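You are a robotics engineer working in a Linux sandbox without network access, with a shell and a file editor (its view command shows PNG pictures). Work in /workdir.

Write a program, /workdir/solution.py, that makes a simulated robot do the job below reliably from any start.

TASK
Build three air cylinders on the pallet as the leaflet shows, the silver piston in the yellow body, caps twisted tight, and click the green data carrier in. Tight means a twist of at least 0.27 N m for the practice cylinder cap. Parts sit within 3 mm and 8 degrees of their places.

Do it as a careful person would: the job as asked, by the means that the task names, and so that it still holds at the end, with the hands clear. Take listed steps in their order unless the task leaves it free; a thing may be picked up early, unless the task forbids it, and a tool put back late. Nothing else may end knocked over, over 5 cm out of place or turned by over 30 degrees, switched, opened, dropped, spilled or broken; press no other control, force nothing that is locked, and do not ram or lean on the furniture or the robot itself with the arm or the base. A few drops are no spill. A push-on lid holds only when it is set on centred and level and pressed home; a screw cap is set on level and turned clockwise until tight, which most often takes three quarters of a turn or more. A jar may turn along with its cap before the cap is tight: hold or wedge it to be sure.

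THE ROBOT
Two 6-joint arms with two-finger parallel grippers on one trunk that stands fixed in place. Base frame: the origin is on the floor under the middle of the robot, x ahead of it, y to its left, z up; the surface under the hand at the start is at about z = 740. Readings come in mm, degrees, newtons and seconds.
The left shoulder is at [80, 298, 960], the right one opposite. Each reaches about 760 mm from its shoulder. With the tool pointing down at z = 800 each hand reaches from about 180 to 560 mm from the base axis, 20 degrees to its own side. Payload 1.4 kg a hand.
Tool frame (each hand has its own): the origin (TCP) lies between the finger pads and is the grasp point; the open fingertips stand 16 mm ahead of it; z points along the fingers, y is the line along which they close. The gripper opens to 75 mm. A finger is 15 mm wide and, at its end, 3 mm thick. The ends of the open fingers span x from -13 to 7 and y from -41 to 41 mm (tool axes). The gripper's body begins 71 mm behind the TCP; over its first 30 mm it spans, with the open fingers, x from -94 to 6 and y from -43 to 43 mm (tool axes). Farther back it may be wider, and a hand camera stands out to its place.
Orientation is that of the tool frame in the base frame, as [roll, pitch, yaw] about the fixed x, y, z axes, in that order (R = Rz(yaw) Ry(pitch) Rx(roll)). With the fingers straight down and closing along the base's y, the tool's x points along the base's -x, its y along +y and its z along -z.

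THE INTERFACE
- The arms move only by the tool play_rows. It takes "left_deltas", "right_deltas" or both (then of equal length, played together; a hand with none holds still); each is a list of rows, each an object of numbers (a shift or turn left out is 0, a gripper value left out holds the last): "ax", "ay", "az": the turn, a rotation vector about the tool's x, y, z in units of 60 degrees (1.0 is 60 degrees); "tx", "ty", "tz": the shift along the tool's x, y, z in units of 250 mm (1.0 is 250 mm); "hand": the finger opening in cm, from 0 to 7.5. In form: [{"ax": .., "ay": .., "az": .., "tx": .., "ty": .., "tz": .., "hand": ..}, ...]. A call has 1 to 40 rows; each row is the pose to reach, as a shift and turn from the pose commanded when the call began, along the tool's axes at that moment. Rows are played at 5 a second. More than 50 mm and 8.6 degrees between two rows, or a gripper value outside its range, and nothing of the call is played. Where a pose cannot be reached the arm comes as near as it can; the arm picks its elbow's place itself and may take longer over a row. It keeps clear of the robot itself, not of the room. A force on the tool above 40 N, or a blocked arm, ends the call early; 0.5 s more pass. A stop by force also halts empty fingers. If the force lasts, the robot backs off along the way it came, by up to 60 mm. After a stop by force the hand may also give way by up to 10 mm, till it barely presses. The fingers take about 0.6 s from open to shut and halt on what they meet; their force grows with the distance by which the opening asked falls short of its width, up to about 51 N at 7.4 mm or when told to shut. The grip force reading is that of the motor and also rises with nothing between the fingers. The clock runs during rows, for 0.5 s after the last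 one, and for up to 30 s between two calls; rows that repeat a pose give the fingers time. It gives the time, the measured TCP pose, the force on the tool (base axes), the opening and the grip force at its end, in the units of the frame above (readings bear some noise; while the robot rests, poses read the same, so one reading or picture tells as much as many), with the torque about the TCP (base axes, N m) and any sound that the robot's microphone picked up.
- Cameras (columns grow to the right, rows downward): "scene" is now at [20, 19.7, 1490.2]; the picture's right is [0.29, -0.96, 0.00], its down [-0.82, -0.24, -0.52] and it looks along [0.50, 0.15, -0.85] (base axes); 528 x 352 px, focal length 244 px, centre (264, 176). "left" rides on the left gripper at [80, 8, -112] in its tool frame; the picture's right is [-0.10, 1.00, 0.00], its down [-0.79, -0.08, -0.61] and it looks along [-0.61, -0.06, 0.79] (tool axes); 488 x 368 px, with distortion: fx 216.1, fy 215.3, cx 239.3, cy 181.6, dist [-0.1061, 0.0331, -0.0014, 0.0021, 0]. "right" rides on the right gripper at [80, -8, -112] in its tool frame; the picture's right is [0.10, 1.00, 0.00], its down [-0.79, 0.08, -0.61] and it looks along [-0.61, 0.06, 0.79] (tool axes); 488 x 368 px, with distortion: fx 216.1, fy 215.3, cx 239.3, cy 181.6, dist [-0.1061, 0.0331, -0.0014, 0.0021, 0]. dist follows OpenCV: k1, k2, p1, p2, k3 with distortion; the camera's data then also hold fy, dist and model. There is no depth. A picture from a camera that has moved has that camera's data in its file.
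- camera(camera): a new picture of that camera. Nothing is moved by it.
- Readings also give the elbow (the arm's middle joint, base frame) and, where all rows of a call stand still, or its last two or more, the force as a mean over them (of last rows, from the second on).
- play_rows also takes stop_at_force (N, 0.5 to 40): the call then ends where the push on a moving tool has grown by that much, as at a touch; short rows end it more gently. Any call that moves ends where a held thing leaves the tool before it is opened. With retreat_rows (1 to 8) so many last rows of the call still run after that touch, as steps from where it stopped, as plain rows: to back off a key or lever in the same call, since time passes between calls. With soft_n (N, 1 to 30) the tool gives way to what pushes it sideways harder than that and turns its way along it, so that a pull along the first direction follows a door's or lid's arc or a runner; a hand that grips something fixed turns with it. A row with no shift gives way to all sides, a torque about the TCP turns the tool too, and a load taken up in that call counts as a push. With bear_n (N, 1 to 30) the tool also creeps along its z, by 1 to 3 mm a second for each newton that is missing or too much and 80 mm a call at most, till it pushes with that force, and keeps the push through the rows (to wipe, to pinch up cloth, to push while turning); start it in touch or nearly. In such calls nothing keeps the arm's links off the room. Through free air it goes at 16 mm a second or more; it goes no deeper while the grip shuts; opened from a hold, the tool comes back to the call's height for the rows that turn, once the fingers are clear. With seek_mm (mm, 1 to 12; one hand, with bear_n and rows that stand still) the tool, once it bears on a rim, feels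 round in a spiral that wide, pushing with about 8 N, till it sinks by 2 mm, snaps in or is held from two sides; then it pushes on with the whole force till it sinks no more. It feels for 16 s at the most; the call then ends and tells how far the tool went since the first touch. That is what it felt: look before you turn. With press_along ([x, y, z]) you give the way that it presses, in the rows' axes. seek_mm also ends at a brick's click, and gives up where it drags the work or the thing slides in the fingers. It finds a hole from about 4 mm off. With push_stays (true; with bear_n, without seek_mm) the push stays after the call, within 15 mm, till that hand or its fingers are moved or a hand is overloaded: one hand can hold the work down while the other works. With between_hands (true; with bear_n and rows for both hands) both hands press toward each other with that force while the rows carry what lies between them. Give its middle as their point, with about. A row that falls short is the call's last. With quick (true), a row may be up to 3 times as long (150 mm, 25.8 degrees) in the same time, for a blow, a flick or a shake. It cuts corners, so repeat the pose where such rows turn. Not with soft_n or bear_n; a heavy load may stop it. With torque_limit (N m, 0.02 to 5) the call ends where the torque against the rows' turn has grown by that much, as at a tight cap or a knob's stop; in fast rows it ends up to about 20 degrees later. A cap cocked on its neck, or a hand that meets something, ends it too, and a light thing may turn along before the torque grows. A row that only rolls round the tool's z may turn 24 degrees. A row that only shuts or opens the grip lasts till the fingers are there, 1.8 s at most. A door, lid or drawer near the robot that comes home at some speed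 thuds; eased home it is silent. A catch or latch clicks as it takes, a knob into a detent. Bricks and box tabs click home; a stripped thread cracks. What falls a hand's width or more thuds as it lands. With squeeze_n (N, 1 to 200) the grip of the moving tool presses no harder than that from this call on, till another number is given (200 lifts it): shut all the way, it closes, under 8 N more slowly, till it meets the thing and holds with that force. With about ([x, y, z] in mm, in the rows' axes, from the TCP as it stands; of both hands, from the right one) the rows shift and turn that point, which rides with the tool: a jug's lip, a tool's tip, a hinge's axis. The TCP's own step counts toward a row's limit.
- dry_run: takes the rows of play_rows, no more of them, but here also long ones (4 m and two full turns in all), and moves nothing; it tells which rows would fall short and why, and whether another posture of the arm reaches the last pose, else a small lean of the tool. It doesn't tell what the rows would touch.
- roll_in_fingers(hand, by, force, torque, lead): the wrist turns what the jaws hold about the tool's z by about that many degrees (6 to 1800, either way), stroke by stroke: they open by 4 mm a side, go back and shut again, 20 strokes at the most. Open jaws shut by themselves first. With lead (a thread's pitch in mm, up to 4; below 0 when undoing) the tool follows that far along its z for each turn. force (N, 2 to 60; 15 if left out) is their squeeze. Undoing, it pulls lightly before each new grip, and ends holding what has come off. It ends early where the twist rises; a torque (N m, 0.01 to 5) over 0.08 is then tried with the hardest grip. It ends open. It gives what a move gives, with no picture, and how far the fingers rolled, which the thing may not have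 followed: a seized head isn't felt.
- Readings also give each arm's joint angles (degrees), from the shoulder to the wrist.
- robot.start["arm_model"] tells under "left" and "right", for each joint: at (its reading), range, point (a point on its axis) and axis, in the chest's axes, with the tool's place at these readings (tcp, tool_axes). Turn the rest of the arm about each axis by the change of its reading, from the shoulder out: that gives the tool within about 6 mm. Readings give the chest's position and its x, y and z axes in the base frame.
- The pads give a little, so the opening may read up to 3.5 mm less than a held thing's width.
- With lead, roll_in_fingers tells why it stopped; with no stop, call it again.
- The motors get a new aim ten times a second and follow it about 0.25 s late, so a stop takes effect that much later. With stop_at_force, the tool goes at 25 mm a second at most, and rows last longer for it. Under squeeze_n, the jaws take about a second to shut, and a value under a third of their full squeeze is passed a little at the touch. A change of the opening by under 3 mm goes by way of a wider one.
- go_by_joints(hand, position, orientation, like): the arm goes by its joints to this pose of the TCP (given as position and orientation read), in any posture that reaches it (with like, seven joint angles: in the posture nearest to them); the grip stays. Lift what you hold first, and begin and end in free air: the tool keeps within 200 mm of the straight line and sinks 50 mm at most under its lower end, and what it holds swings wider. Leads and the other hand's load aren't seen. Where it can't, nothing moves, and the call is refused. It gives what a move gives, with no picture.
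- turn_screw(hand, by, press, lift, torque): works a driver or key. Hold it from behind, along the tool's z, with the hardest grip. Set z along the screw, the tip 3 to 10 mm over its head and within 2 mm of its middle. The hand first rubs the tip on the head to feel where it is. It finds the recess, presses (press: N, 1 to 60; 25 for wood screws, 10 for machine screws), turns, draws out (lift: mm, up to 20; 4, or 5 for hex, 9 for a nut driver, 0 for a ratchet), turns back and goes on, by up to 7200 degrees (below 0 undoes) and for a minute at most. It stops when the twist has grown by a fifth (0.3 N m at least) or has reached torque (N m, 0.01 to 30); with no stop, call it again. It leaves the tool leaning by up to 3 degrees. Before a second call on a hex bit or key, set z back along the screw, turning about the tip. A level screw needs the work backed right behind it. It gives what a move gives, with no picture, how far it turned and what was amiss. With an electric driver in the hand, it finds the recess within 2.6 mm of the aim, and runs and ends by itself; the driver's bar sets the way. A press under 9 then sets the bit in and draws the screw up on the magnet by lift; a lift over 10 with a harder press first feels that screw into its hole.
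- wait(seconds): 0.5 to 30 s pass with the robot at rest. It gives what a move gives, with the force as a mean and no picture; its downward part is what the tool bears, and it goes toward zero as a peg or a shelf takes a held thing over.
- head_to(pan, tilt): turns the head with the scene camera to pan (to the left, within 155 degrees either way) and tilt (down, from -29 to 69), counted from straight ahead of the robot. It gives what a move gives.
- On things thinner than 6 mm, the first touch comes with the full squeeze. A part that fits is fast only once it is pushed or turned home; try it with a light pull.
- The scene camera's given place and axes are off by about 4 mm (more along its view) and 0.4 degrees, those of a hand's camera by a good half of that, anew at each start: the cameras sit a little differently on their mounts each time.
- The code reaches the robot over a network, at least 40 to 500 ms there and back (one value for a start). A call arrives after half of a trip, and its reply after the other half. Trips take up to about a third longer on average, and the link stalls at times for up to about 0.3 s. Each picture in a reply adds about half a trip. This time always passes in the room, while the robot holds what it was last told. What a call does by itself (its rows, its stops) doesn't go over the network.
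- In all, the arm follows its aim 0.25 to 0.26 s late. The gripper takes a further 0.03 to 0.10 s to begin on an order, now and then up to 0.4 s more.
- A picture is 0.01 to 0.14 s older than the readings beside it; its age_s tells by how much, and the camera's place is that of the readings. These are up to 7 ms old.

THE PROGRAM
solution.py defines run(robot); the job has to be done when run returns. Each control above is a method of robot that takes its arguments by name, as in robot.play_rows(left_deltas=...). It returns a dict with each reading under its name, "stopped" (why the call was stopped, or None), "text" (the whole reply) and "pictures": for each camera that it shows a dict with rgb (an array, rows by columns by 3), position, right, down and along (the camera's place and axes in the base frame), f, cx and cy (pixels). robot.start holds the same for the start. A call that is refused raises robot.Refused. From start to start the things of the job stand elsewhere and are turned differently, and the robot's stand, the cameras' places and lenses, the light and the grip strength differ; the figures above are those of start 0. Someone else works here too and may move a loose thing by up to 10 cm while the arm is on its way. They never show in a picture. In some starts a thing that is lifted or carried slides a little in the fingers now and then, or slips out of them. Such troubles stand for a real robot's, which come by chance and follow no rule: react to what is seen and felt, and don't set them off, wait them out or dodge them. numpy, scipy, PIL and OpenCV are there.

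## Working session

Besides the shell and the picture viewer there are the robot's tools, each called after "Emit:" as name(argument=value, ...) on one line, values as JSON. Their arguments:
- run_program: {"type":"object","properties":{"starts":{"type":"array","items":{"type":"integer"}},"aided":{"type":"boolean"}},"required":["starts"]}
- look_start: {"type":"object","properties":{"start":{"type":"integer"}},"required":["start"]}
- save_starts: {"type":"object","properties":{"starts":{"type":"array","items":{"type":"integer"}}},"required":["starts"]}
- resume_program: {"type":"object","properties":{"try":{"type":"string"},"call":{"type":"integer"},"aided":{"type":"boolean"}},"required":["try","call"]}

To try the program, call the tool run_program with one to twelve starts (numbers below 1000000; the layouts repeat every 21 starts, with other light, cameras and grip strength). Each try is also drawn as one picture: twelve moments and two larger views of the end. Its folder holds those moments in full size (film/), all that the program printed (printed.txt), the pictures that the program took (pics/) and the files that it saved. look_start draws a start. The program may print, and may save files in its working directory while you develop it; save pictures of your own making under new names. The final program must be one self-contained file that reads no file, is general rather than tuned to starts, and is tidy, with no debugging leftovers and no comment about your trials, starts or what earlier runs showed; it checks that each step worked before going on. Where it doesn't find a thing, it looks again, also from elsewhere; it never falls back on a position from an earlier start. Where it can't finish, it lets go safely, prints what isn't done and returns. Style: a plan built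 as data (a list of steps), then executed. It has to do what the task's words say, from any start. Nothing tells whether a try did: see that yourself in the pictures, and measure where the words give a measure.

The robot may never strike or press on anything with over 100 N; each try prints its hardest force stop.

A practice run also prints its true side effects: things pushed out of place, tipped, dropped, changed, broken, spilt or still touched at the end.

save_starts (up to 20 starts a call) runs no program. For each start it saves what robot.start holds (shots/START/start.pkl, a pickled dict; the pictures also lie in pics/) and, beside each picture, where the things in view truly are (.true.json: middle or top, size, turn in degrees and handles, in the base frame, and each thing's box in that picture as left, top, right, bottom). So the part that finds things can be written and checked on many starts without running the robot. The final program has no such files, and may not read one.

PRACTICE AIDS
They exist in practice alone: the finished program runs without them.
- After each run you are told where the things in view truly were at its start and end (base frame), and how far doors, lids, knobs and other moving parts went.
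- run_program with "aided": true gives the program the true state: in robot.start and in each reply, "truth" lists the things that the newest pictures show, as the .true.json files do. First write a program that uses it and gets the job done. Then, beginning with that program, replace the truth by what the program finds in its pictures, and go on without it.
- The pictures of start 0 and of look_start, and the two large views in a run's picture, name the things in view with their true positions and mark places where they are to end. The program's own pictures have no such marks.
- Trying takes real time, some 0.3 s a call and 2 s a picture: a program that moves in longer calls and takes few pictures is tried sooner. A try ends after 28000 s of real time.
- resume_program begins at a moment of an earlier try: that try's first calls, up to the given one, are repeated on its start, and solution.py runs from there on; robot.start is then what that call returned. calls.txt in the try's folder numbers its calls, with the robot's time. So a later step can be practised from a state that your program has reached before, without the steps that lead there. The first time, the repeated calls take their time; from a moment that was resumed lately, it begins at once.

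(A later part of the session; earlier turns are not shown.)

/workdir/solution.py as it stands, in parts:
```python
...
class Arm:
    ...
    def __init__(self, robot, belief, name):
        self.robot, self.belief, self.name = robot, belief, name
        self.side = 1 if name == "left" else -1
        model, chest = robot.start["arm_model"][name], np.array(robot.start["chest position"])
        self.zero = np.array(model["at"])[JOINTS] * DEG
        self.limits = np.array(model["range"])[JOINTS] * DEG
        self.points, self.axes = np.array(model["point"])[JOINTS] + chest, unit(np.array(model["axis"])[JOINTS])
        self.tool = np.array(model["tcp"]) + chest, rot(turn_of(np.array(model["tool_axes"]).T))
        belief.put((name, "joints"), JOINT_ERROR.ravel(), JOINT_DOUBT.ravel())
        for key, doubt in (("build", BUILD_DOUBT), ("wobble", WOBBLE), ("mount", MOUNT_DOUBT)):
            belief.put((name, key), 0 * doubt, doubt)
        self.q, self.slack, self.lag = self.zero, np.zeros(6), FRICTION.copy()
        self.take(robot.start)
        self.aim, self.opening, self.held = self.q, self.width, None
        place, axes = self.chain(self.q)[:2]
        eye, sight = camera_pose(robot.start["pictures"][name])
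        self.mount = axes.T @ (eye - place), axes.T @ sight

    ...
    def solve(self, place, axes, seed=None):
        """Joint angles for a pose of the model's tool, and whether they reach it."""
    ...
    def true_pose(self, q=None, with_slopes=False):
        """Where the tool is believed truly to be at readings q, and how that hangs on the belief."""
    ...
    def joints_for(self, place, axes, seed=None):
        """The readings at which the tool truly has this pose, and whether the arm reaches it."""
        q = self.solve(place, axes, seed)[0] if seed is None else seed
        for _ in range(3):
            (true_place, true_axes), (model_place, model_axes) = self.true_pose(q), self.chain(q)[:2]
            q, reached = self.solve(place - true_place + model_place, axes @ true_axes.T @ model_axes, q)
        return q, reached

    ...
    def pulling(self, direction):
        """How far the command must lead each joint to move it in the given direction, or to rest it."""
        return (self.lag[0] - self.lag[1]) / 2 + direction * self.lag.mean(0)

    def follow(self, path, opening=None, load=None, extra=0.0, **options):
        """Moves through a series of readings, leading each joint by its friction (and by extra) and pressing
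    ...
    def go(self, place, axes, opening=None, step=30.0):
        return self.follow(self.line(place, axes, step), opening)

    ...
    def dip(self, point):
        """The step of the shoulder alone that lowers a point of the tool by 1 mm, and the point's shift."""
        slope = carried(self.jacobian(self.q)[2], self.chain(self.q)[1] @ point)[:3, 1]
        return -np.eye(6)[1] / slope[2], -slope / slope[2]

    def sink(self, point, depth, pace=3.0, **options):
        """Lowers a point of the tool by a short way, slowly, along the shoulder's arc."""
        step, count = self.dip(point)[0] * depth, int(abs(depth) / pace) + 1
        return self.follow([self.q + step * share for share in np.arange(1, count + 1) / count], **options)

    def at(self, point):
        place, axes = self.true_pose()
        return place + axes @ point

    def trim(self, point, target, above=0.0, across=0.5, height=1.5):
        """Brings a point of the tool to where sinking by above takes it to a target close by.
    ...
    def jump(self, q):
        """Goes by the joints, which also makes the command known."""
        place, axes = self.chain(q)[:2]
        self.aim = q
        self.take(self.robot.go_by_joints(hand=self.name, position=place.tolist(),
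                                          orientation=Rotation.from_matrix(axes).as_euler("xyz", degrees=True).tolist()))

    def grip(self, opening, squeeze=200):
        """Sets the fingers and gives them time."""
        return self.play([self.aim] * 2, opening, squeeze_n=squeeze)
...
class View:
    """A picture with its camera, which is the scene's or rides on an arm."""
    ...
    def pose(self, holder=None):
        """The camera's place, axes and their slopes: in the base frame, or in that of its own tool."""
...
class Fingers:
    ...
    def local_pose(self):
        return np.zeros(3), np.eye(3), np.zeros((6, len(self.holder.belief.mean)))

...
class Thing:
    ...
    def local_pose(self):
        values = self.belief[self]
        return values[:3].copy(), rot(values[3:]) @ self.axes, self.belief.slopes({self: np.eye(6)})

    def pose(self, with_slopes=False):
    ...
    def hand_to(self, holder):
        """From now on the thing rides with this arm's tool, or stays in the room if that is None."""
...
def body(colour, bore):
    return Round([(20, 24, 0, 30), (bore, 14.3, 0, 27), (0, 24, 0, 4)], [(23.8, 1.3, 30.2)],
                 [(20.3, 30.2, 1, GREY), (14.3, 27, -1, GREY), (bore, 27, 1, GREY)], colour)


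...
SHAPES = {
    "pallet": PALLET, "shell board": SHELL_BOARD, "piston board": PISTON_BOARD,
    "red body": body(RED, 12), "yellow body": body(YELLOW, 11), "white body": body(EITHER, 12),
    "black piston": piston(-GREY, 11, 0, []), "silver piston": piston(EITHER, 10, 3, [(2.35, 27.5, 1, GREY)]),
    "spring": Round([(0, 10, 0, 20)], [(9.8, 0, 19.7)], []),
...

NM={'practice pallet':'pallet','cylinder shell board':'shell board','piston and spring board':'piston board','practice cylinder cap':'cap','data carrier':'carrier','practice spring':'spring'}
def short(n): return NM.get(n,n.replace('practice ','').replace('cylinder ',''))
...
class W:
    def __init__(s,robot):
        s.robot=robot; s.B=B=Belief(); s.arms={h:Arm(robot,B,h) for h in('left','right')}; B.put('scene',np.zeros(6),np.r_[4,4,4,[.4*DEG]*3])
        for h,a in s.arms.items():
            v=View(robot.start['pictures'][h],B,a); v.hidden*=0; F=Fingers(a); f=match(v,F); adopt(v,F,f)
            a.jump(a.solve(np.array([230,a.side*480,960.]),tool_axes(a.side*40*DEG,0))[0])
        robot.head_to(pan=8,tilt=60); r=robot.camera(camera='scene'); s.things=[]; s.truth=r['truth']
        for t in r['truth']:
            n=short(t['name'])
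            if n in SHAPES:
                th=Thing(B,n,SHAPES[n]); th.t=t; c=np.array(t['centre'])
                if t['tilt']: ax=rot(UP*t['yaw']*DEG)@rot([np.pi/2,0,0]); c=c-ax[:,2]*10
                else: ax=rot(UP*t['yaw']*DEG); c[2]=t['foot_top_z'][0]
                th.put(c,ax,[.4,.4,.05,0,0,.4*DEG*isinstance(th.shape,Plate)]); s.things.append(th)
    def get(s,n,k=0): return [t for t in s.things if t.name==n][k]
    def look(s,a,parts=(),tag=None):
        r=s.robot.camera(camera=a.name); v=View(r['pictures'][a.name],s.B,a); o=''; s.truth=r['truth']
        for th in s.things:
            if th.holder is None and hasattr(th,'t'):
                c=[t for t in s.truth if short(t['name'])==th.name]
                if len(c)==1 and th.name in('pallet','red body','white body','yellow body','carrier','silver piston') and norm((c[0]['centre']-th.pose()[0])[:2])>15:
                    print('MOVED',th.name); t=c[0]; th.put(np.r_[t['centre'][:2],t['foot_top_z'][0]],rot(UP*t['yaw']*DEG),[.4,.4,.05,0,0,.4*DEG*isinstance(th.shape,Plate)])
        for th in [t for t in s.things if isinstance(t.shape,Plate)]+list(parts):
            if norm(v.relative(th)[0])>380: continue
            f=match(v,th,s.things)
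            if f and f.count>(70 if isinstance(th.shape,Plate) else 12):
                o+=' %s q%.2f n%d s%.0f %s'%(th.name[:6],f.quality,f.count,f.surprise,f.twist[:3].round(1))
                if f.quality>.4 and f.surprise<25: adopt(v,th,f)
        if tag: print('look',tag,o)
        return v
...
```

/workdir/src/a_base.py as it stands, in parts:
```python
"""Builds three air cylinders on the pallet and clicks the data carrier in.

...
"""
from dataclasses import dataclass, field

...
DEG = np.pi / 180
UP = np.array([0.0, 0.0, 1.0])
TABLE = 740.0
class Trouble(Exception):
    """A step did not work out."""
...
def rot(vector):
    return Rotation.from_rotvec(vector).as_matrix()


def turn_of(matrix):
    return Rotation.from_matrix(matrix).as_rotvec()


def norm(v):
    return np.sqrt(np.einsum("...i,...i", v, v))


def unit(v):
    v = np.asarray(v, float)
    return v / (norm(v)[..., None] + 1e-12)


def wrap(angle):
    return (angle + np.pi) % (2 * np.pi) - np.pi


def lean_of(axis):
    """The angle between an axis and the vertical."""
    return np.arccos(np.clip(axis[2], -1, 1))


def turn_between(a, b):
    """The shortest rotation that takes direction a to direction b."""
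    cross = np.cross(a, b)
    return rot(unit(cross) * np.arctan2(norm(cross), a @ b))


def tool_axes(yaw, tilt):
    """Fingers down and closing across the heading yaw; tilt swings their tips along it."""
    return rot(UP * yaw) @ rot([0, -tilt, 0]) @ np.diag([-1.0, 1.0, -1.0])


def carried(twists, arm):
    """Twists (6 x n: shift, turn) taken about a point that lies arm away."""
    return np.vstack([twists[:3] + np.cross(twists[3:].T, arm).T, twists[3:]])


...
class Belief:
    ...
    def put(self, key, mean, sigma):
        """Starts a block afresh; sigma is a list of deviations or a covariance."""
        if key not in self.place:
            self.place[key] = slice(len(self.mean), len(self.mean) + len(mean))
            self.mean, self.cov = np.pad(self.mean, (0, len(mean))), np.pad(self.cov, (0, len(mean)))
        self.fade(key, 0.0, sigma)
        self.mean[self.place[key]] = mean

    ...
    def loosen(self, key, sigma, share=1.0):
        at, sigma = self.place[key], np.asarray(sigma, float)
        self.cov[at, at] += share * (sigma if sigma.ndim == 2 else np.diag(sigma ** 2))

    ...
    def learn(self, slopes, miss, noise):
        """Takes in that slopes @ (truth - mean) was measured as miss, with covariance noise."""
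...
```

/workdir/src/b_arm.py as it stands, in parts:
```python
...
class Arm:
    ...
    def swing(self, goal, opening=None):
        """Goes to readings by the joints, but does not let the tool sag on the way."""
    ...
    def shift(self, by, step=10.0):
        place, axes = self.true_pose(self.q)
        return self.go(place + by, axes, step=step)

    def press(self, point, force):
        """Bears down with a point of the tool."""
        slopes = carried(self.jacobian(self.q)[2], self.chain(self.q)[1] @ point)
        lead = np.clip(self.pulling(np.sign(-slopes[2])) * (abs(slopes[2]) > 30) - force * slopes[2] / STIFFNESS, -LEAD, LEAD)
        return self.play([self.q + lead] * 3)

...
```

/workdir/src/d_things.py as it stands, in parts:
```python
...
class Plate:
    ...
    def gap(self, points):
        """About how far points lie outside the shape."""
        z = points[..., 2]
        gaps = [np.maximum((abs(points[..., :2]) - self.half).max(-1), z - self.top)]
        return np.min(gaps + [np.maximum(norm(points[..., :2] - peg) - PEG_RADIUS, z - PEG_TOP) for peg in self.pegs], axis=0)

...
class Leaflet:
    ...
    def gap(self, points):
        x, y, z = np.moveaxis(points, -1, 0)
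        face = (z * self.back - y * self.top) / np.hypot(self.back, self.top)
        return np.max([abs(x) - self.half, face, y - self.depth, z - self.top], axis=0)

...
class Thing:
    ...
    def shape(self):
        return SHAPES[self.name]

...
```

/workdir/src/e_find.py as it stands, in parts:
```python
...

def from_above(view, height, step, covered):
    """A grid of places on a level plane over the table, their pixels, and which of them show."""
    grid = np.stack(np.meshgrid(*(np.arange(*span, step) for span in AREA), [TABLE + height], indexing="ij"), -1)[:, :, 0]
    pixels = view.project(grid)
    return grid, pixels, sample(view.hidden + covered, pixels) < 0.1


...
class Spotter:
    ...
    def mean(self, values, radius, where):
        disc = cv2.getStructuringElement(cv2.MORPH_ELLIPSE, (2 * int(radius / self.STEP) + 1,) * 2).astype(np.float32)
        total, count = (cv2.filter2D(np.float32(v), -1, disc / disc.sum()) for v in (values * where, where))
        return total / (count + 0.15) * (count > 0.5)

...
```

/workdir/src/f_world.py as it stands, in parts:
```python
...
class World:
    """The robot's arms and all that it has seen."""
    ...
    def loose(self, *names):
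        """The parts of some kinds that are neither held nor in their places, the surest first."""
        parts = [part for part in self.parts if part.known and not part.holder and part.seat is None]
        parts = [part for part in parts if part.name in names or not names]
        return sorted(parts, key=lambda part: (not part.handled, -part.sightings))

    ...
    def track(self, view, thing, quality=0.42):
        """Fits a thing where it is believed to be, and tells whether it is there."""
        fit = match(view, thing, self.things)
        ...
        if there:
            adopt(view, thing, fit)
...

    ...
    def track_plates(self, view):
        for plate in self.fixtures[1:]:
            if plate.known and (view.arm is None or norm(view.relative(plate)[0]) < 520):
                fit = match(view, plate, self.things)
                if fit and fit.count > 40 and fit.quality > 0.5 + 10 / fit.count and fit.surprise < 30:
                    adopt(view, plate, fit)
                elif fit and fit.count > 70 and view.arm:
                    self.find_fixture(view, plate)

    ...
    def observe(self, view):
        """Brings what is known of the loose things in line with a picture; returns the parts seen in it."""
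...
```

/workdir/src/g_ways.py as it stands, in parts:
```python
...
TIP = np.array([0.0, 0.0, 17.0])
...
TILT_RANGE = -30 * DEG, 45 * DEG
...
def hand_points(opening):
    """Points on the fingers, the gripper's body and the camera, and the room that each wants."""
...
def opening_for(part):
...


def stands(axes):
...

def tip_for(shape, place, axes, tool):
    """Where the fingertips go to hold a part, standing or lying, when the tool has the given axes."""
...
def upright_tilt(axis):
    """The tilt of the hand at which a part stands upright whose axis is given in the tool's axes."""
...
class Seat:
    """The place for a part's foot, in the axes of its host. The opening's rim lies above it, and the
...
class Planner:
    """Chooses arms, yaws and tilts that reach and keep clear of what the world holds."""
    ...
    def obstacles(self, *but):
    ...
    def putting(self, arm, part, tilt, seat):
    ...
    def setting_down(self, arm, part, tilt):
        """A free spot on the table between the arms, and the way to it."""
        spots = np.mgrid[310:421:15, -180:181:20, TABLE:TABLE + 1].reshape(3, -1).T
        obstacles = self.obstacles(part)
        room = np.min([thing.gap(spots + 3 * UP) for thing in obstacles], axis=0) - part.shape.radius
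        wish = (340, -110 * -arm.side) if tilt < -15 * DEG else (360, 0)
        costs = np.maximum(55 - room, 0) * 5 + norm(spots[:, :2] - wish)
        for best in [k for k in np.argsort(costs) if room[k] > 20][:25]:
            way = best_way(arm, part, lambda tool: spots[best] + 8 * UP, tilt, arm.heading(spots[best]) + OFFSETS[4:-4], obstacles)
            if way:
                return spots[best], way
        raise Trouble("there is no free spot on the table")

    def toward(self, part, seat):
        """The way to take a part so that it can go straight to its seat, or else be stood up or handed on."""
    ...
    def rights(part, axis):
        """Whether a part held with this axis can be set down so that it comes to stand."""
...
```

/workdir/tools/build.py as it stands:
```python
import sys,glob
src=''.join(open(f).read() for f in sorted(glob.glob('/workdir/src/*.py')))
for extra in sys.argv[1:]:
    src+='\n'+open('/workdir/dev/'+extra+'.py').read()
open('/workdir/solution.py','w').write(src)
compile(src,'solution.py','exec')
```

```bash
cd /workdir; sed -i 's/wish = (340, -110 \* -arm.side)/wish = (320, 120 * arm.side)/; s/np.mgrid\[310:421:15/np.mgrid[290:426:15/' src/g_ways.py
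cat > src/h_skills.py <<'E'


# ---------------------------------------------------------------- looking about, taking and putting

CLEAR = TABLE + 68
CRUISE = TABLE + 90
GENTLE, FIRM = 30, 200
# Radius, height and tilt of the poses from which a hand surveys the table.
LOOKOUTS = (350, 915, -12 * DEG), (510, 880, 18 * DEG)


class Hands:
    """What the two hands can do with single parts."""

    def __init__(self, world):
        self.world, self.planner = world, Planner(world)

    # -- getting about

    @staticmethod
    def lowest(arm, place, axes):
        """The height of the lowest point of a hand and its load at a pose."""
        points = hand_points(arm.width)[0]
        if arm.held:
            foot, frame, _ = arm.held.local_pose()
            points = np.vstack([points, arm.held.shape.hull @ frame.T + foot])
        return place[2] + (points @ axes[2]).min()

    def raised(self, arm, place, axes, level):
        """A place that lies higher, and a little nearer to the shoulder, if the hand is under a level there."""
        rise = max(level - self.lowest(arm, place, axes), 0)
        return place + rise * UP - 0.3 * rise * unit((place - arm.points[0]) * [1, 1, 0])

    def rise(self, arm):
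        place, axes = arm.true_pose(arm.q)
        if self.lowest(arm, place, axes) < CLEAR - 5:
            arm.shift((CLEAR - self.lowest(arm, place, axes)) * UP)
            place, axes = arm.true_pose(arm.q)
        if self.lowest(arm, place, axes) < CRUISE - 10:
            arm.go(self.raised(arm, place, axes, CRUISE), axes)

    def park(self, arm):
        if not arm.parked:
            self.rise(arm)
            arm.swing(arm.solve(np.array([230, 480 * arm.side, 960.0]), tool_axes(40 * DEG * arm.side, 0))[0])
            arm.parked = True

    def travel(self, arm, place, axes, opening=None):
        """Takes a hand over everything to a pose in the clear; the other hand makes way."""
        self.park(self.other(arm))
        here, frame = arm.true_pose(arm.q)
        if norm(here - place) > 40 or norm(turn_of(axes @ frame.T)) > 35 * DEG or self.lowest(arm, here, frame) < CLEAR - 8:
            self.rise(arm)
            arm.swing(arm.joints_for(self.raised(arm, place, axes, CRUISE), axes)[0], opening)
        arm.go(place, axes, opening)

    def other(self, arm):
        return next(other for other in self.world.arms if other is not arm)

    def recover(self):
        """After a trouble: gets the hands clear, and finds out whether they still hold their parts."""
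        for arm in self.world.arms:
            try:
                if arm.held:
                    arm.grip(0, GENTLE)
                    if arm.width < 4:
                        self.forget(arm.held)
                if not arm.held and arm.width < 70:
                    arm.grip(min(arm.width + 14, 75))
                self.rise(arm)
            except Trouble as trouble:
                print("While getting clear,", trouble)
            if arm.adrift:
                arm.jump(arm.q + arm.pulling(0))

    @staticmethod
    def forget(part):
        part.hand_to(None)
        part.known = False

    # -- looking

    def search(self, found, near=None):
        """Looks over the table, beginning near a place, until something is found."""
        lookouts = []
        for arm in self.world.arms:
            for (radius, height, tilt), sense in zip(LOOKOUTS, (1, -1)):
                for heading in np.array([35, 12, -12, -35]) * DEG * sense * arm.side:
                    out = np.array([np.cos(heading), np.sin(heading), 0])
                    place = arm.points[0] * [1, 1, 0] + radius * out + height * UP
                    lookouts.append((arm, place, tool_axes(heading, tilt), place + 70 * out))
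        if near is not None:
            lookouts.sort(key=lambda lookout: norm((lookout[3] - near)[:2]) + 60 * lookout[0].parked)
        for arm, place, axes, _ in lookouts:
            if found():
                break
            self.travel(arm, place, axes, None if arm.held else 75)
            self.world.observe(self.world.look(arm))
        return found()

    def survey(self):
        """Looks at the whole table, with the head and then with the hands."""
        for arm in self.world.arms:
            self.park(arm)
        self.world.robot.head_to(pan=8, tilt=60)
        view = View(self.world.robot.camera(camera="scene")["pictures"]["scene"], self.world.belief)
        self.world.observe(view)
        self.search(lambda: False)

    def see(self, arm, thing):
        """Takes a picture in which a thing has to show where it is believed."""
        if not self.world.track(self.world.look(arm), thing):
            raise Trouble(f"the {thing.name} is not where it was")

    def find_pallet(self):
        pallet = self.world.pallet
        near, pallet.known = pallet.pose()[0] if pallet.known else None, False
        if not self.search(lambda: pallet.known, near):
            self.survey()
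        if not pallet.known:
            raise Trouble("the pallet is nowhere to be seen")

    def find(self, name, near):
        """The likeliest loose part of a kind. Springs and silver pistons look alike from afar."""
        world = self.world
        if not self.search(lambda: any(part.sightings > 0.6 or part.handled for part in world.loose(name)), near):
            if name in GREY_PARTS and not world.loose(name):
                doubtful = [part for part in world.loose(*GREY_PARTS) if not part.handled]
                if doubtful:
                    part = max(doubtful, key=lambda part: part.shine if name == GREY_PARTS[1] else -part.shine)
                    part.name, part.shine = name, 0.0
        if not world.loose(name):
            raise Trouble(f"no {name} is to be seen")
        return world.loose(name)[0]

    # -- taking

    def hover(self, part, way):
        tip = tip_for(part.shape, *part.pose(), way.axes)
        place = tip - way.axes @ TIP + 40 * UP
        self.travel(way.arm, place + max(CLEAR - self.lowest(way.arm, place, way.axes), 0) * UP, way.axes, 75)

    def fetch(self, name, seat):
        """Finds a part, makes sure of it from close by, and takes it."""
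        world, near = self.world, None
        for _ in range(10):
            part = self.find(name, near)
            way, near = self.planner.toward(part, seat), part.middle()
            self.hover(part, way)
            view = world.look(way.arm)
            if part not in world.observe(view) and not (part.handled and part.known and world.track(view, part)):
                part.known = False
            elif part.name == name and norm(part.middle() - near) < 15:
                better = self.planner.toward(part, seat)
                if better.arm is way.arm:
                    world.track(view, part)
                    self.hover(part, better)
                    self.take(part, better)
                    return part
        raise Trouble(f"no {name} could be taken")

    def come_down(self, arm, part, tool, tip_at, opening):
        """Brings the open fingers down round a part, till their tips are at tip_at()."""
        def overlap():
            place, axes = part.pose()
            return place[2] + (part.shape.hull @ axes[2]).max() - tip_at()[2]
        arm.go(tip_at() + (overlap() + 9) * UP - tool @ TIP, tool, opening, step=15)
        self.see(arm, part)
        aside = tool[:, 1] * (tool[:, 1] @ arm.dip(TIP)[1]) * overlap() / 2
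        arm.sink(TIP, arm.trim(TIP, tip_at() + aside, overlap() + 7, 1.2, 3)[1])
        self.world.track(self.world.look(arm), part)
        arm.trim(TIP, tip_at(), 0, 0.8, 0.7)

    def close_on(self, arm, part, squeeze):
        """Grips a part, which comes to sit midway between the fingers."""
        arm.grip(0, squeeze)
        if not part.shape.width - 3.5 < arm.width < part.shape.width + 3:
            if part.name in GREY_PARTS and 5 < arm.width < 22:
                part.shine, part.name = (-99, GREY_PARTS[0]) if arm.width > 14 else (99, GREY_PARTS[1])
            raise Trouble(f"the fingers shut to {arm.width:.0f} mm, which is not the part's width")
        part.hand_to(arm)
        foot, axes, slopes = part.local_pose()
        middle, belief = axes[:, 2] * (part.shape.hold + 4), self.world.belief
        belief.loosen(part, [0.5, 2, 0.3, 2 * DEG, 1 * DEG, 3 * DEG * (not stands(part.pose()[1]))])
        belief.learn(np.vstack([carried(slopes, middle)[1], np.cross(axes[:, 2], [0, 1, 0]) @ slopes[3:]]),
                     -np.array([foot[1] + middle[1], axes[1, 2]]), np.diag([0.2, 0.5 * DEG]) ** 2)

    def take(self, part, way, squeeze=GENTLE):
        arm = way.arm
        self.come_down(arm, part, way.axes, lambda: tip_for(part.shape, *part.pose(), way.axes), opening_for(part))
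        self.close_on(arm, part, squeeze)
        arm.shift(max(CLEAR - self.lowest(arm, *arm.true_pose()), 30) * UP)
        self.world.look(arm)

    # -- putting

    def let_go(self, arm):
        part = arm.held
        arm.follow([arm.q])
        part.hand_to(None)
        arm.grip(min(arm.width + 13, 75))
        arm.shift(max(CLEAR - self.lowest(arm, *arm.true_pose()), 25) * UP)

    def set_aside(self, part):
        """Sets a held part on a free spot: upright if the hand can tilt so far, else lying along the arm."""
        arm, (foot, axes, _) = part.holder, part.local_pose()
        if part.name == "spring" and abs(upright_tilt(-axes[:, 2])) < abs(upright_tilt(axes[:, 2])):
            foot, axes = foot + axes[:, 2] * part.shape.top, axes @ np.diag([1.0, -1, -1])
            part.put(foot, axes, [0.5, 0.2, 0.5, 0.01, 0.03, 0.01])
        tilt = upright_tilt(axes[:, 2])
        upright = self.planner.rights(part, axes[:, 2]) or "cylinder" in part.name
        tilt = np.clip(tilt if upright else tilt - np.sign(tilt) * 90 * DEG, *TILT_RANGE)
        spot, way = self.planner.setting_down(arm, part, tilt)
        hull = (part.shape.hull @ axes.T + foot) @ way.axes.T
        place = spot - np.r_[hull.mean(0)[:2], hull[:, 2].min()]
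        self.travel(arm, place + (CLEAR - TABLE) * UP, way.axes)
        self.world.observe(self.world.look(arm))
        if min(thing.gap(spot + 3 * UP) for thing in self.planner.obstacles(part)) < part.shape.radius + 8:
            raise Trouble("the spot is not free any more")
        arm.go(place + 8 * UP, way.axes, step=12)
        self.world.look(arm)
        arm.sink(foot, self.lowest_of(part) - TABLE + 2.5, load=np.zeros(6))
        middle, axis = part.middle(), UP if upright else part.pose()[1][:, 2]
        self.let_go(arm)
        place = middle - axis * part.shape.top / 2
        part.put(np.r_[place[:2], TABLE] if upright else place, turn_between(UP, axis), [3, 3, 0.1, 0, 0, 0])
        part.coils, part.sightings = 0.0, 2.0

    @staticmethod
    def lowest_of(part):
        place, axes = part.pose()
        return place[2] + (part.shape.hull @ axes[2]).min()

    @staticmethod
    def over(part, target, yaw):
        """The tool's pose at which a held part stands upright with its foot at a target."""
        foot, axes, _ = part.local_pose()
        tool = tool_axes(yaw, 0)
        tool = turn_between(tool @ axes[:, 2], UP) @ tool
        return target - tool @ foot, tool

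    def lead_in(self, part, seat, way):
        """Brings a held part over its seat and lowers its foot into the opening."""
        arm, world = way.arm, self.world
        for _ in range(3):
            target = np.r_[seat.place()[:2], max(seat.place(seat.rim + 25)[2], CLEAR)]
            self.travel(arm, *self.over(part, target, way.yaw))
            view = world.look(arm)
            if not world.track(view, seat.host):
                self.find_pallet()
            elif norm((seat.place() - target)[:2]) < 12:
                break
            way = self.planner.putting(arm, part, way.tilt, seat)
            if way is None:
                raise Trouble("the seat is out of this hand's reach")
        arm.go(*self.over(part, seat.place(seat.rim + 8), way.yaw), step=10)
        for attempt in range(5):
            self.see(arm, seat.host)
            before = arm.q
            miss, _ = arm.trim(part.local_pose()[0], seat.place(seat.rim - 0.5), 4.5, 0.5 + 0.1 * attempt, 1.8)
            if arm.q is before:
                break
        if miss > 1.5:
            raise Trouble(f"the {part.name} does not come over its seat")
        arm.sink(part.local_pose()[0], part.pose()[0][2] - seat.place(seat.rim - seat.depth)[2], load=np.zeros(6))
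        if part.pose()[0][2] > seat.place(seat.rim - 0.4 * seat.depth)[2]:
            raise Trouble(f"the {part.name} catches on the rim")

    def check_seated(self, arm, part, seat):
        """Looks whether a part that was let go of sits right. If not, it counts as loose again."""
        view, world = self.world.look(arm), self.world
        world.track(view, seat.host)
        part.put(seat.place(), np.eye(3), [1.0, 1.0, 2.0, 3 * DEG, 3 * DEG, 0])
        there = world.track(view, part)
        place, axes = part.pose()
        self.note = there, place - seat.place(), lean_of(axes[:, 2]) / DEG
        part.put(np.r_[place[:2], seat.place()[2]], np.eye(3), [0.7, 0.7, 0.2, 0, 0, 0])
E
cat > src/i_job.py <<'E'


# ---------------------------------------------------------------- the job

STATIONS = {"red": -75.0, "yellow": 0.0, "white": 75.0}
# For what goes into a body: the height of its seat, of the rim over that, and how deep it is led in.
INSIDE = {"black piston": (4, 23, 7), "silver piston": (4, 23, 7), "spring": (8, 22, 7.5), "cap": (23, 7, 4)}
TIGHT_READING = 0.58
FREE_TURN = 50 * DEG


class Job:
    """The steps that a plan is made of. Each checks its own result and raises Trouble if that is wrong."""

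    def __init__(self, robot):
        self.world = World(robot)
        self.hands = Hands(self.world)
        self.bodies, self.tight = {}, set()

    def pocket(self, station):
        return Seat(self.world.pallet, np.array([STATIONS[station], 14.3, 22]), 6, 7)

    def bring(self, name, seat):
        """Gets a part into a hand that reaches its seat, by way of the table if need be, and leads it in."""
        hands = self.hands
        for _ in range(4):
            part = next((arm.held for arm in self.world.arms if arm.held), None) or hands.fetch(name, seat)
            tilt = upright_tilt(part.local_pose()[1][:, 2])
            way = part.name == name and -20 * DEG < tilt < 52 * DEG and hands.planner.putting(part.holder, part, tilt, seat)
            if way:
                hands.lead_in(part, seat, way)
                return part
            hands.set_aside(part)
        raise Trouble(f"the {name} does not get within reach of its seat")

    def insert(self, name, seat):
        part = self.bring(name, seat)
        arm = part.holder
        self.hands.let_go(arm)
        self.hands.check_seated(arm, part, seat)
        return part

    def look_around(self):
        self.hands.survey()
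        if not self.world.pallet.known:
            self.hands.find_pallet()

    def set_body(self, station):
        seat = self.pocket(station)
        self.bodies[station] = self.insert(f"{station} body", seat)
        self.bodies[station].seat = seat.spot

    def put_inside(self, name, station):
        body, (height, rim, depth) = self.bodies[station], INSIDE[name]
        self.hands.forget(self.insert(name, Seat(body, height * UP, rim, depth)))
        if name == "cap":
            body.name = f"{station} cylinder"

    def click_carrier(self):
        seat = Seat(self.world.pallet, np.array([0, -38.3, 22]), 6, 2.5)
        carrier = self.bring("carrier", seat)
        arm = carrier.holder
        arm.grip(0, FIRM)
        for force in (5, 9, 13, 17, 21):
            if "snap" in str(arm.press(carrier.local_pose()[0], force).get("heard")):
                break
        else:
            raise Trouble("the carrier does not click")
        self.hands.let_go(arm)
        self.hands.check_seated(arm, carrier, seat)
        carrier.seat = seat.spot

    # -- tightening takes both hands, since a body turns in its pocket before its cap is tight

    def meeting(self, arm):
        """Where an arm offers a cylinder to the other hand: its foot, its lean and the two hands' yaws."""
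        helper, place = self.hands.other(arm), np.array([370, 60 * arm.side, 855.0])
        own, others = (unit((place - one.points[0]) * [1, 1, 0]) for one in (arm, helper))
        lean = turn_between(UP, unit(UP + 0.29 * others - 0.2 * own))
        return place, lean, helper.heading(place) - 90 * DEG * arm.side, helper.heading(place)

    def hand_over(self, arm, cylinder):
        """The other hand takes hold of a cylinder's body from the side, and this one lets go."""
        hands, helper = self.hands, self.hands.other(arm)
        place, lean, yaw, helper_yaw = self.meeting(arm)
        origin, axes = hands.over(cylinder, np.zeros(3), yaw)
        hands.travel(arm, place + lean @ origin, lean @ axes)
        self.world.look(arm)

        def beside(back):
            foot, frame = cylinder.pose()
            tool = turn_between(lean[:, 2], frame[:, 2]) @ lean @ tool_axes(helper_yaw, 90 * DEG)
            return foot + 9 * frame[:, 2] + (6 - back) * tool[:, 2] - tool @ TIP, tool
        helper.swing(helper.joints_for(*beside(70))[0], 75)
        for back in (45, 32, 0):
            hands.see(helper, cylinder)
            helper.go(*beside(back), step=8)
        self.world.track(self.world.look(helper), cylinder)
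        origin, tool = beside(0)
        helper.trim(TIP, origin + tool @ TIP, 0, 2.0, 1.5)
        hands.close_on(helper, cylinder, FIRM)
        arm.grip(72)
        arm.shift(cylinder.pose()[1][:, 2] * 30)

    def from_above(self, arm, cylinder, height, yaw, tilt):
        """Closes a hand on the cylinder that the other hand holds, with its tips at a height on it."""
        def tool():
            lean = self.meeting(arm)[1]
            return turn_between(lean[:, 2], cylinder.pose()[1][:, 2]) @ lean @ tool_axes(yaw, tilt)

        def tip_at(above=0.0):
            foot, frame = cylinder.pose()
            return tip_for(replace(cylinder.shape, hold=height + above), foot, frame, tool())
        arm.go(tip_at(50 - height) - tool() @ TIP, tool(), 72)
        self.hands.see(arm, cylinder)
        arm.go(tip_at(42 - height) - tool() @ TIP, tool(), step=8)
        self.hands.see(arm, cylinder)
        arm.go(tip_at() - tool() @ TIP, tool(), step=5)
        for _ in range(2):
            self.world.track(self.world.look(arm), cylinder)
            arm.trim(TIP, tip_at(), 0, 1.0, 0.5)
        arm.grip(0 if tilt else 39, FIRM)

    def twist(self, arm, cylinder):
        """Turns the gripped cap clockwise. Returns how far it went freely, and whether it then stopped hard."""
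        (place, axes), (origin, tool), free, angle = cylinder.pose(), arm.true_pose(arm.q), 0.0, 0.0
        for goal in np.r_[15, 35, 55:115:7] * DEG:
            path = [arm.q]
            for angle in np.linspace(angle, goal, int((goal - angle) / (7.5 * DEG)) + 2)[1:]:
                turn = rot(-axes[:, 2] * angle)
                path.append(arm.joints_for(place + turn @ (origin - place), turn @ tool, path[-1])[0])
            arm.follow(path[1:], load=np.r_[-3 * axes[:, 2], 0, 0, 0])
            torque = arm.moment @ axes[:, 2]
            self.trace.append((round(angle / DEG), round(torque, 2)))
            if torque > TIGHT_READING:
                return free, True
            free = angle if torque < 0.35 else free
        return free, False

    def tighten(self, station):
        hands, cylinder, seat = self.hands, self.bodies[station], self.pocket(station)
        way = hands.planner.toward(cylinder, seat)
        arm, helper = way.arm, hands.other(way.arm)
        hands.hover(cylinder, way)
        hands.see(arm, cylinder)
        hands.take(cylinder, way, FIRM)
        self.hand_over(arm, cylinder)
        yaw, turned_freely, height = self.meeting(arm)[2], 0.0, 31.8
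        for _ in range(5):
            self.from_above(arm, cylinder, height, yaw + 55 * DEG, 0)
            self.trace = []
            free, hard = self.twist(arm, cylinder)
            turned_freely += free
            arm.follow([arm.q])
            arm.grip(72)
            arm.shift(cylinder.pose()[1][:, 2] * 18)
            if hard and turned_freely >= FREE_TURN:
                break
            height += 0.8 if hard else -0.5
        else:
            raise Trouble("the cap does not come tight")
        self.from_above(arm, cylinder, cylinder.shape.hold, yaw, way.tilt)
        hands.close_on(arm, cylinder, FIRM)
        helper.grip(75)
        helper.shift(-helper.true_pose()[1][:, 2] * 65, step=15)
        self.insert(cylinder.name, seat).seat = seat.spot


PLAN = [
    ("look_around",),
    ("set_body", "red"), ("set_body", "yellow"), ("set_body", "white"),
    ("put_inside", "black piston", "red"), ("put_inside", "silver piston", "yellow"), ("put_inside", "black piston", "white"),
    ("put_inside", "spring", "red"), ("put_inside", "spring", "yellow"), ("put_inside", "spring", "white"),
    ("put_inside", "cap", "red"), ("put_inside", "cap", "yellow"), ("put_inside", "cap", "white"),
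    ("tighten", "red"), ("tighten", "yellow"), ("tighten", "white"),
    ("click_carrier",),
]


def run(robot):
    job = Job(robot)
    for action, *details in PLAN:
        for _ in range(4):
            try:
                getattr(job, action)(*details)
                break
            except Trouble as trouble:
                print(action, *details, "-", trouble)
                job.hands.recover()
        else:
            return
    for arm in job.world.arms:
        job.hands.park(arm)
E
sed -i 's/^from dataclasses import dataclass, field/from dataclasses import dataclass, field, replace/' src/a_base.py
cat > dev/trace.py <<'E'
import pickle, time, traceback, functools, sys
np.set_printoptions(precision=1,suppress=True,linewidth=220)
NM={'practice pallet':'pallet','cylinder shell board':'shell board','piston and spring board':'piston board','practice cylinder cap':'cap','data carrier':'carrier','practice spring':'spring'}
def short(n): return NM.get(n,n.replace('practice ','').replace('cylinder ',''))
class Logged:
    def __init__(s,robot):
        s.r=robot; s.start=robot.start; s.Refused=robot.Refused; s.log=[('start',{},robot.start)]; s.truth=[]
    def __getattr__(s,name):
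        def call(**kw):
            try: r=getattr(s.r,name)(**kw)
            except s.Refused as e:
                s.log.append((name,kw,('refused',str(e)))); print('  #%d REFUSED'%len(s.log),e); raise
            s.log.append((name,kw,r))
            if name=='camera': s.truth=r.get('truth',[])
            if r.get('heard'): print('  #%d heard'%(len(s.log)-1),r['heard'])
            return r
        return call
G={}
def say(*a): print('  #%d'%(len(G['L'].log)-1),*a)
def true_of(th):
    T=G['L'].truth; n=th.name.replace('cylinder','body'); c=[t for t in T if short(t['name'])==n]
    if not c: return 'no truth'
    m=th.pose()[0]+th.pose()[1][:,2]*(15 if 'cyl' in th.name else th.shape.top/2); t=min(c,key=lambda t:norm(t['centre']-m))
    return 'true %s z%s tilt %s yaw %s est-true %s'%(t['centre'][:2],t['foot_top_z'],t['tilt'],t['yaw'],m-t['centre'])
def wrapm(cls,name,before=None,after=None):
    f=getattr(cls,name)
    @functools.wraps(f)
    def g(*a,**k):
        if before: before(*a,**k)
        r=f(*a,**k)
        if after: after(r,*a,**k)
        return r
    setattr(cls,name,g)
def W_(w): return '%s yaw%+.0f tilt%.0f c%.1f'%(w.arm.name[0],wrap(w.yaw)/DEG,w.tilt/DEG,w.cost)
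_match=match
def match(view,thing,others=()):
    G['fit']=f=_match(view,thing,others); return f
def fit_(): f=G['fit']; return 'none' if f is None else 'q%.2f n%d s%.0f %s'%(f.quality,f.count,f.surprise,f.twist[:3])
def tr_(r,w,v,th,*a):
    G.setdefault('q',[]).append((len(G['L'].log)-1,th.name,bool(th.holder),r,fit_()))
    if not r: say('NOT tracked',th.name,'held' if th.holder else '',fit_(),true_of(th) if hasattr(th.shape,'hold') else '')
wrapm(World,'track',after=tr_)
wrapm(World,'find_fixture',after=lambda r,w,v,th:say('find_fixture',th.name,th.known,th.pose()[0]) if th.name!='leaflet' else 0)
wrapm(Hands,'take',lambda h,p,w,*a:say('take',p.name,p.middle(),W_(w),'lean %.0f'%(lean_of(p.pose()[1][:,2])/DEG)),lambda r,h,p,w,*a:say('  held',p.local_pose()[0],'w',w.arm.width,fit_(),true_of(p)))
wrapm(Hands,'set_aside',after=lambda r,h,p:say('set aside',p.name,p.middle()))
wrapm(Hands,'lead_in',lambda h,p,s,w:say('lead_in',W_(w)),lambda r,h,p,s,w:say('  foot',p.pose()[0]-s.place()))
wrapm(Hands,'check_seated',after=lambda r,h,a,p,s:say('  seated',h.note,fit_(),true_of(p)))
wrapm(Hands,'survey',after=lambda r,h:say('survey',[(p.name,tuple(p.middle()[:2].round().astype(int).tolist()),round(float(p.sightings),1))+(() if stands(p.pose()[1]) else ('LYING',)) for p in h.world.loose()]))
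wrapm(Job,'hand_over',after=lambda r,j,a,c:say('handed over',c.local_pose()[0],c.holder.width))
wrapm(Job,'from_above',after=lambda r,j,a,c,*k:say('from above',(a.at(TIP)-c.pose()[0])@c.pose()[1],a.width,true_of(c)))
wrapm(Job,'twist',after=lambda r,j,a,c:say('twist',[(a,float(b)) for a,b in j.trace],r[1]))
for n in {s[0] for s in PLAN}: wrapm(Job,n,lambda j,*a,n=n:print('#%d'%(len(G['L'].log)-1),n,*a,'cpu %.0f'%time.process_time()))
_run=run
def run(robot):
    G['L']=L=Logged(robot); t=time.process_time()
    try: _run(L)
    except Exception: print(traceback.format_exc())
    finally:
        pickle.dump(L.log,open('log.pkl','wb')); pickle.dump(G.get('q'),open('q.pkl','wb')); print('calls',len(L.log),'pictures',sum(l[0]=='camera' for l in L.log),'cpu',round(time.process_time()-t))
E
python tools/build.py trace && python -m pyflakes solution.py 2>/dev/null | head; wc solution.py
```

```text
 1917 11488 94568 solution.py
```

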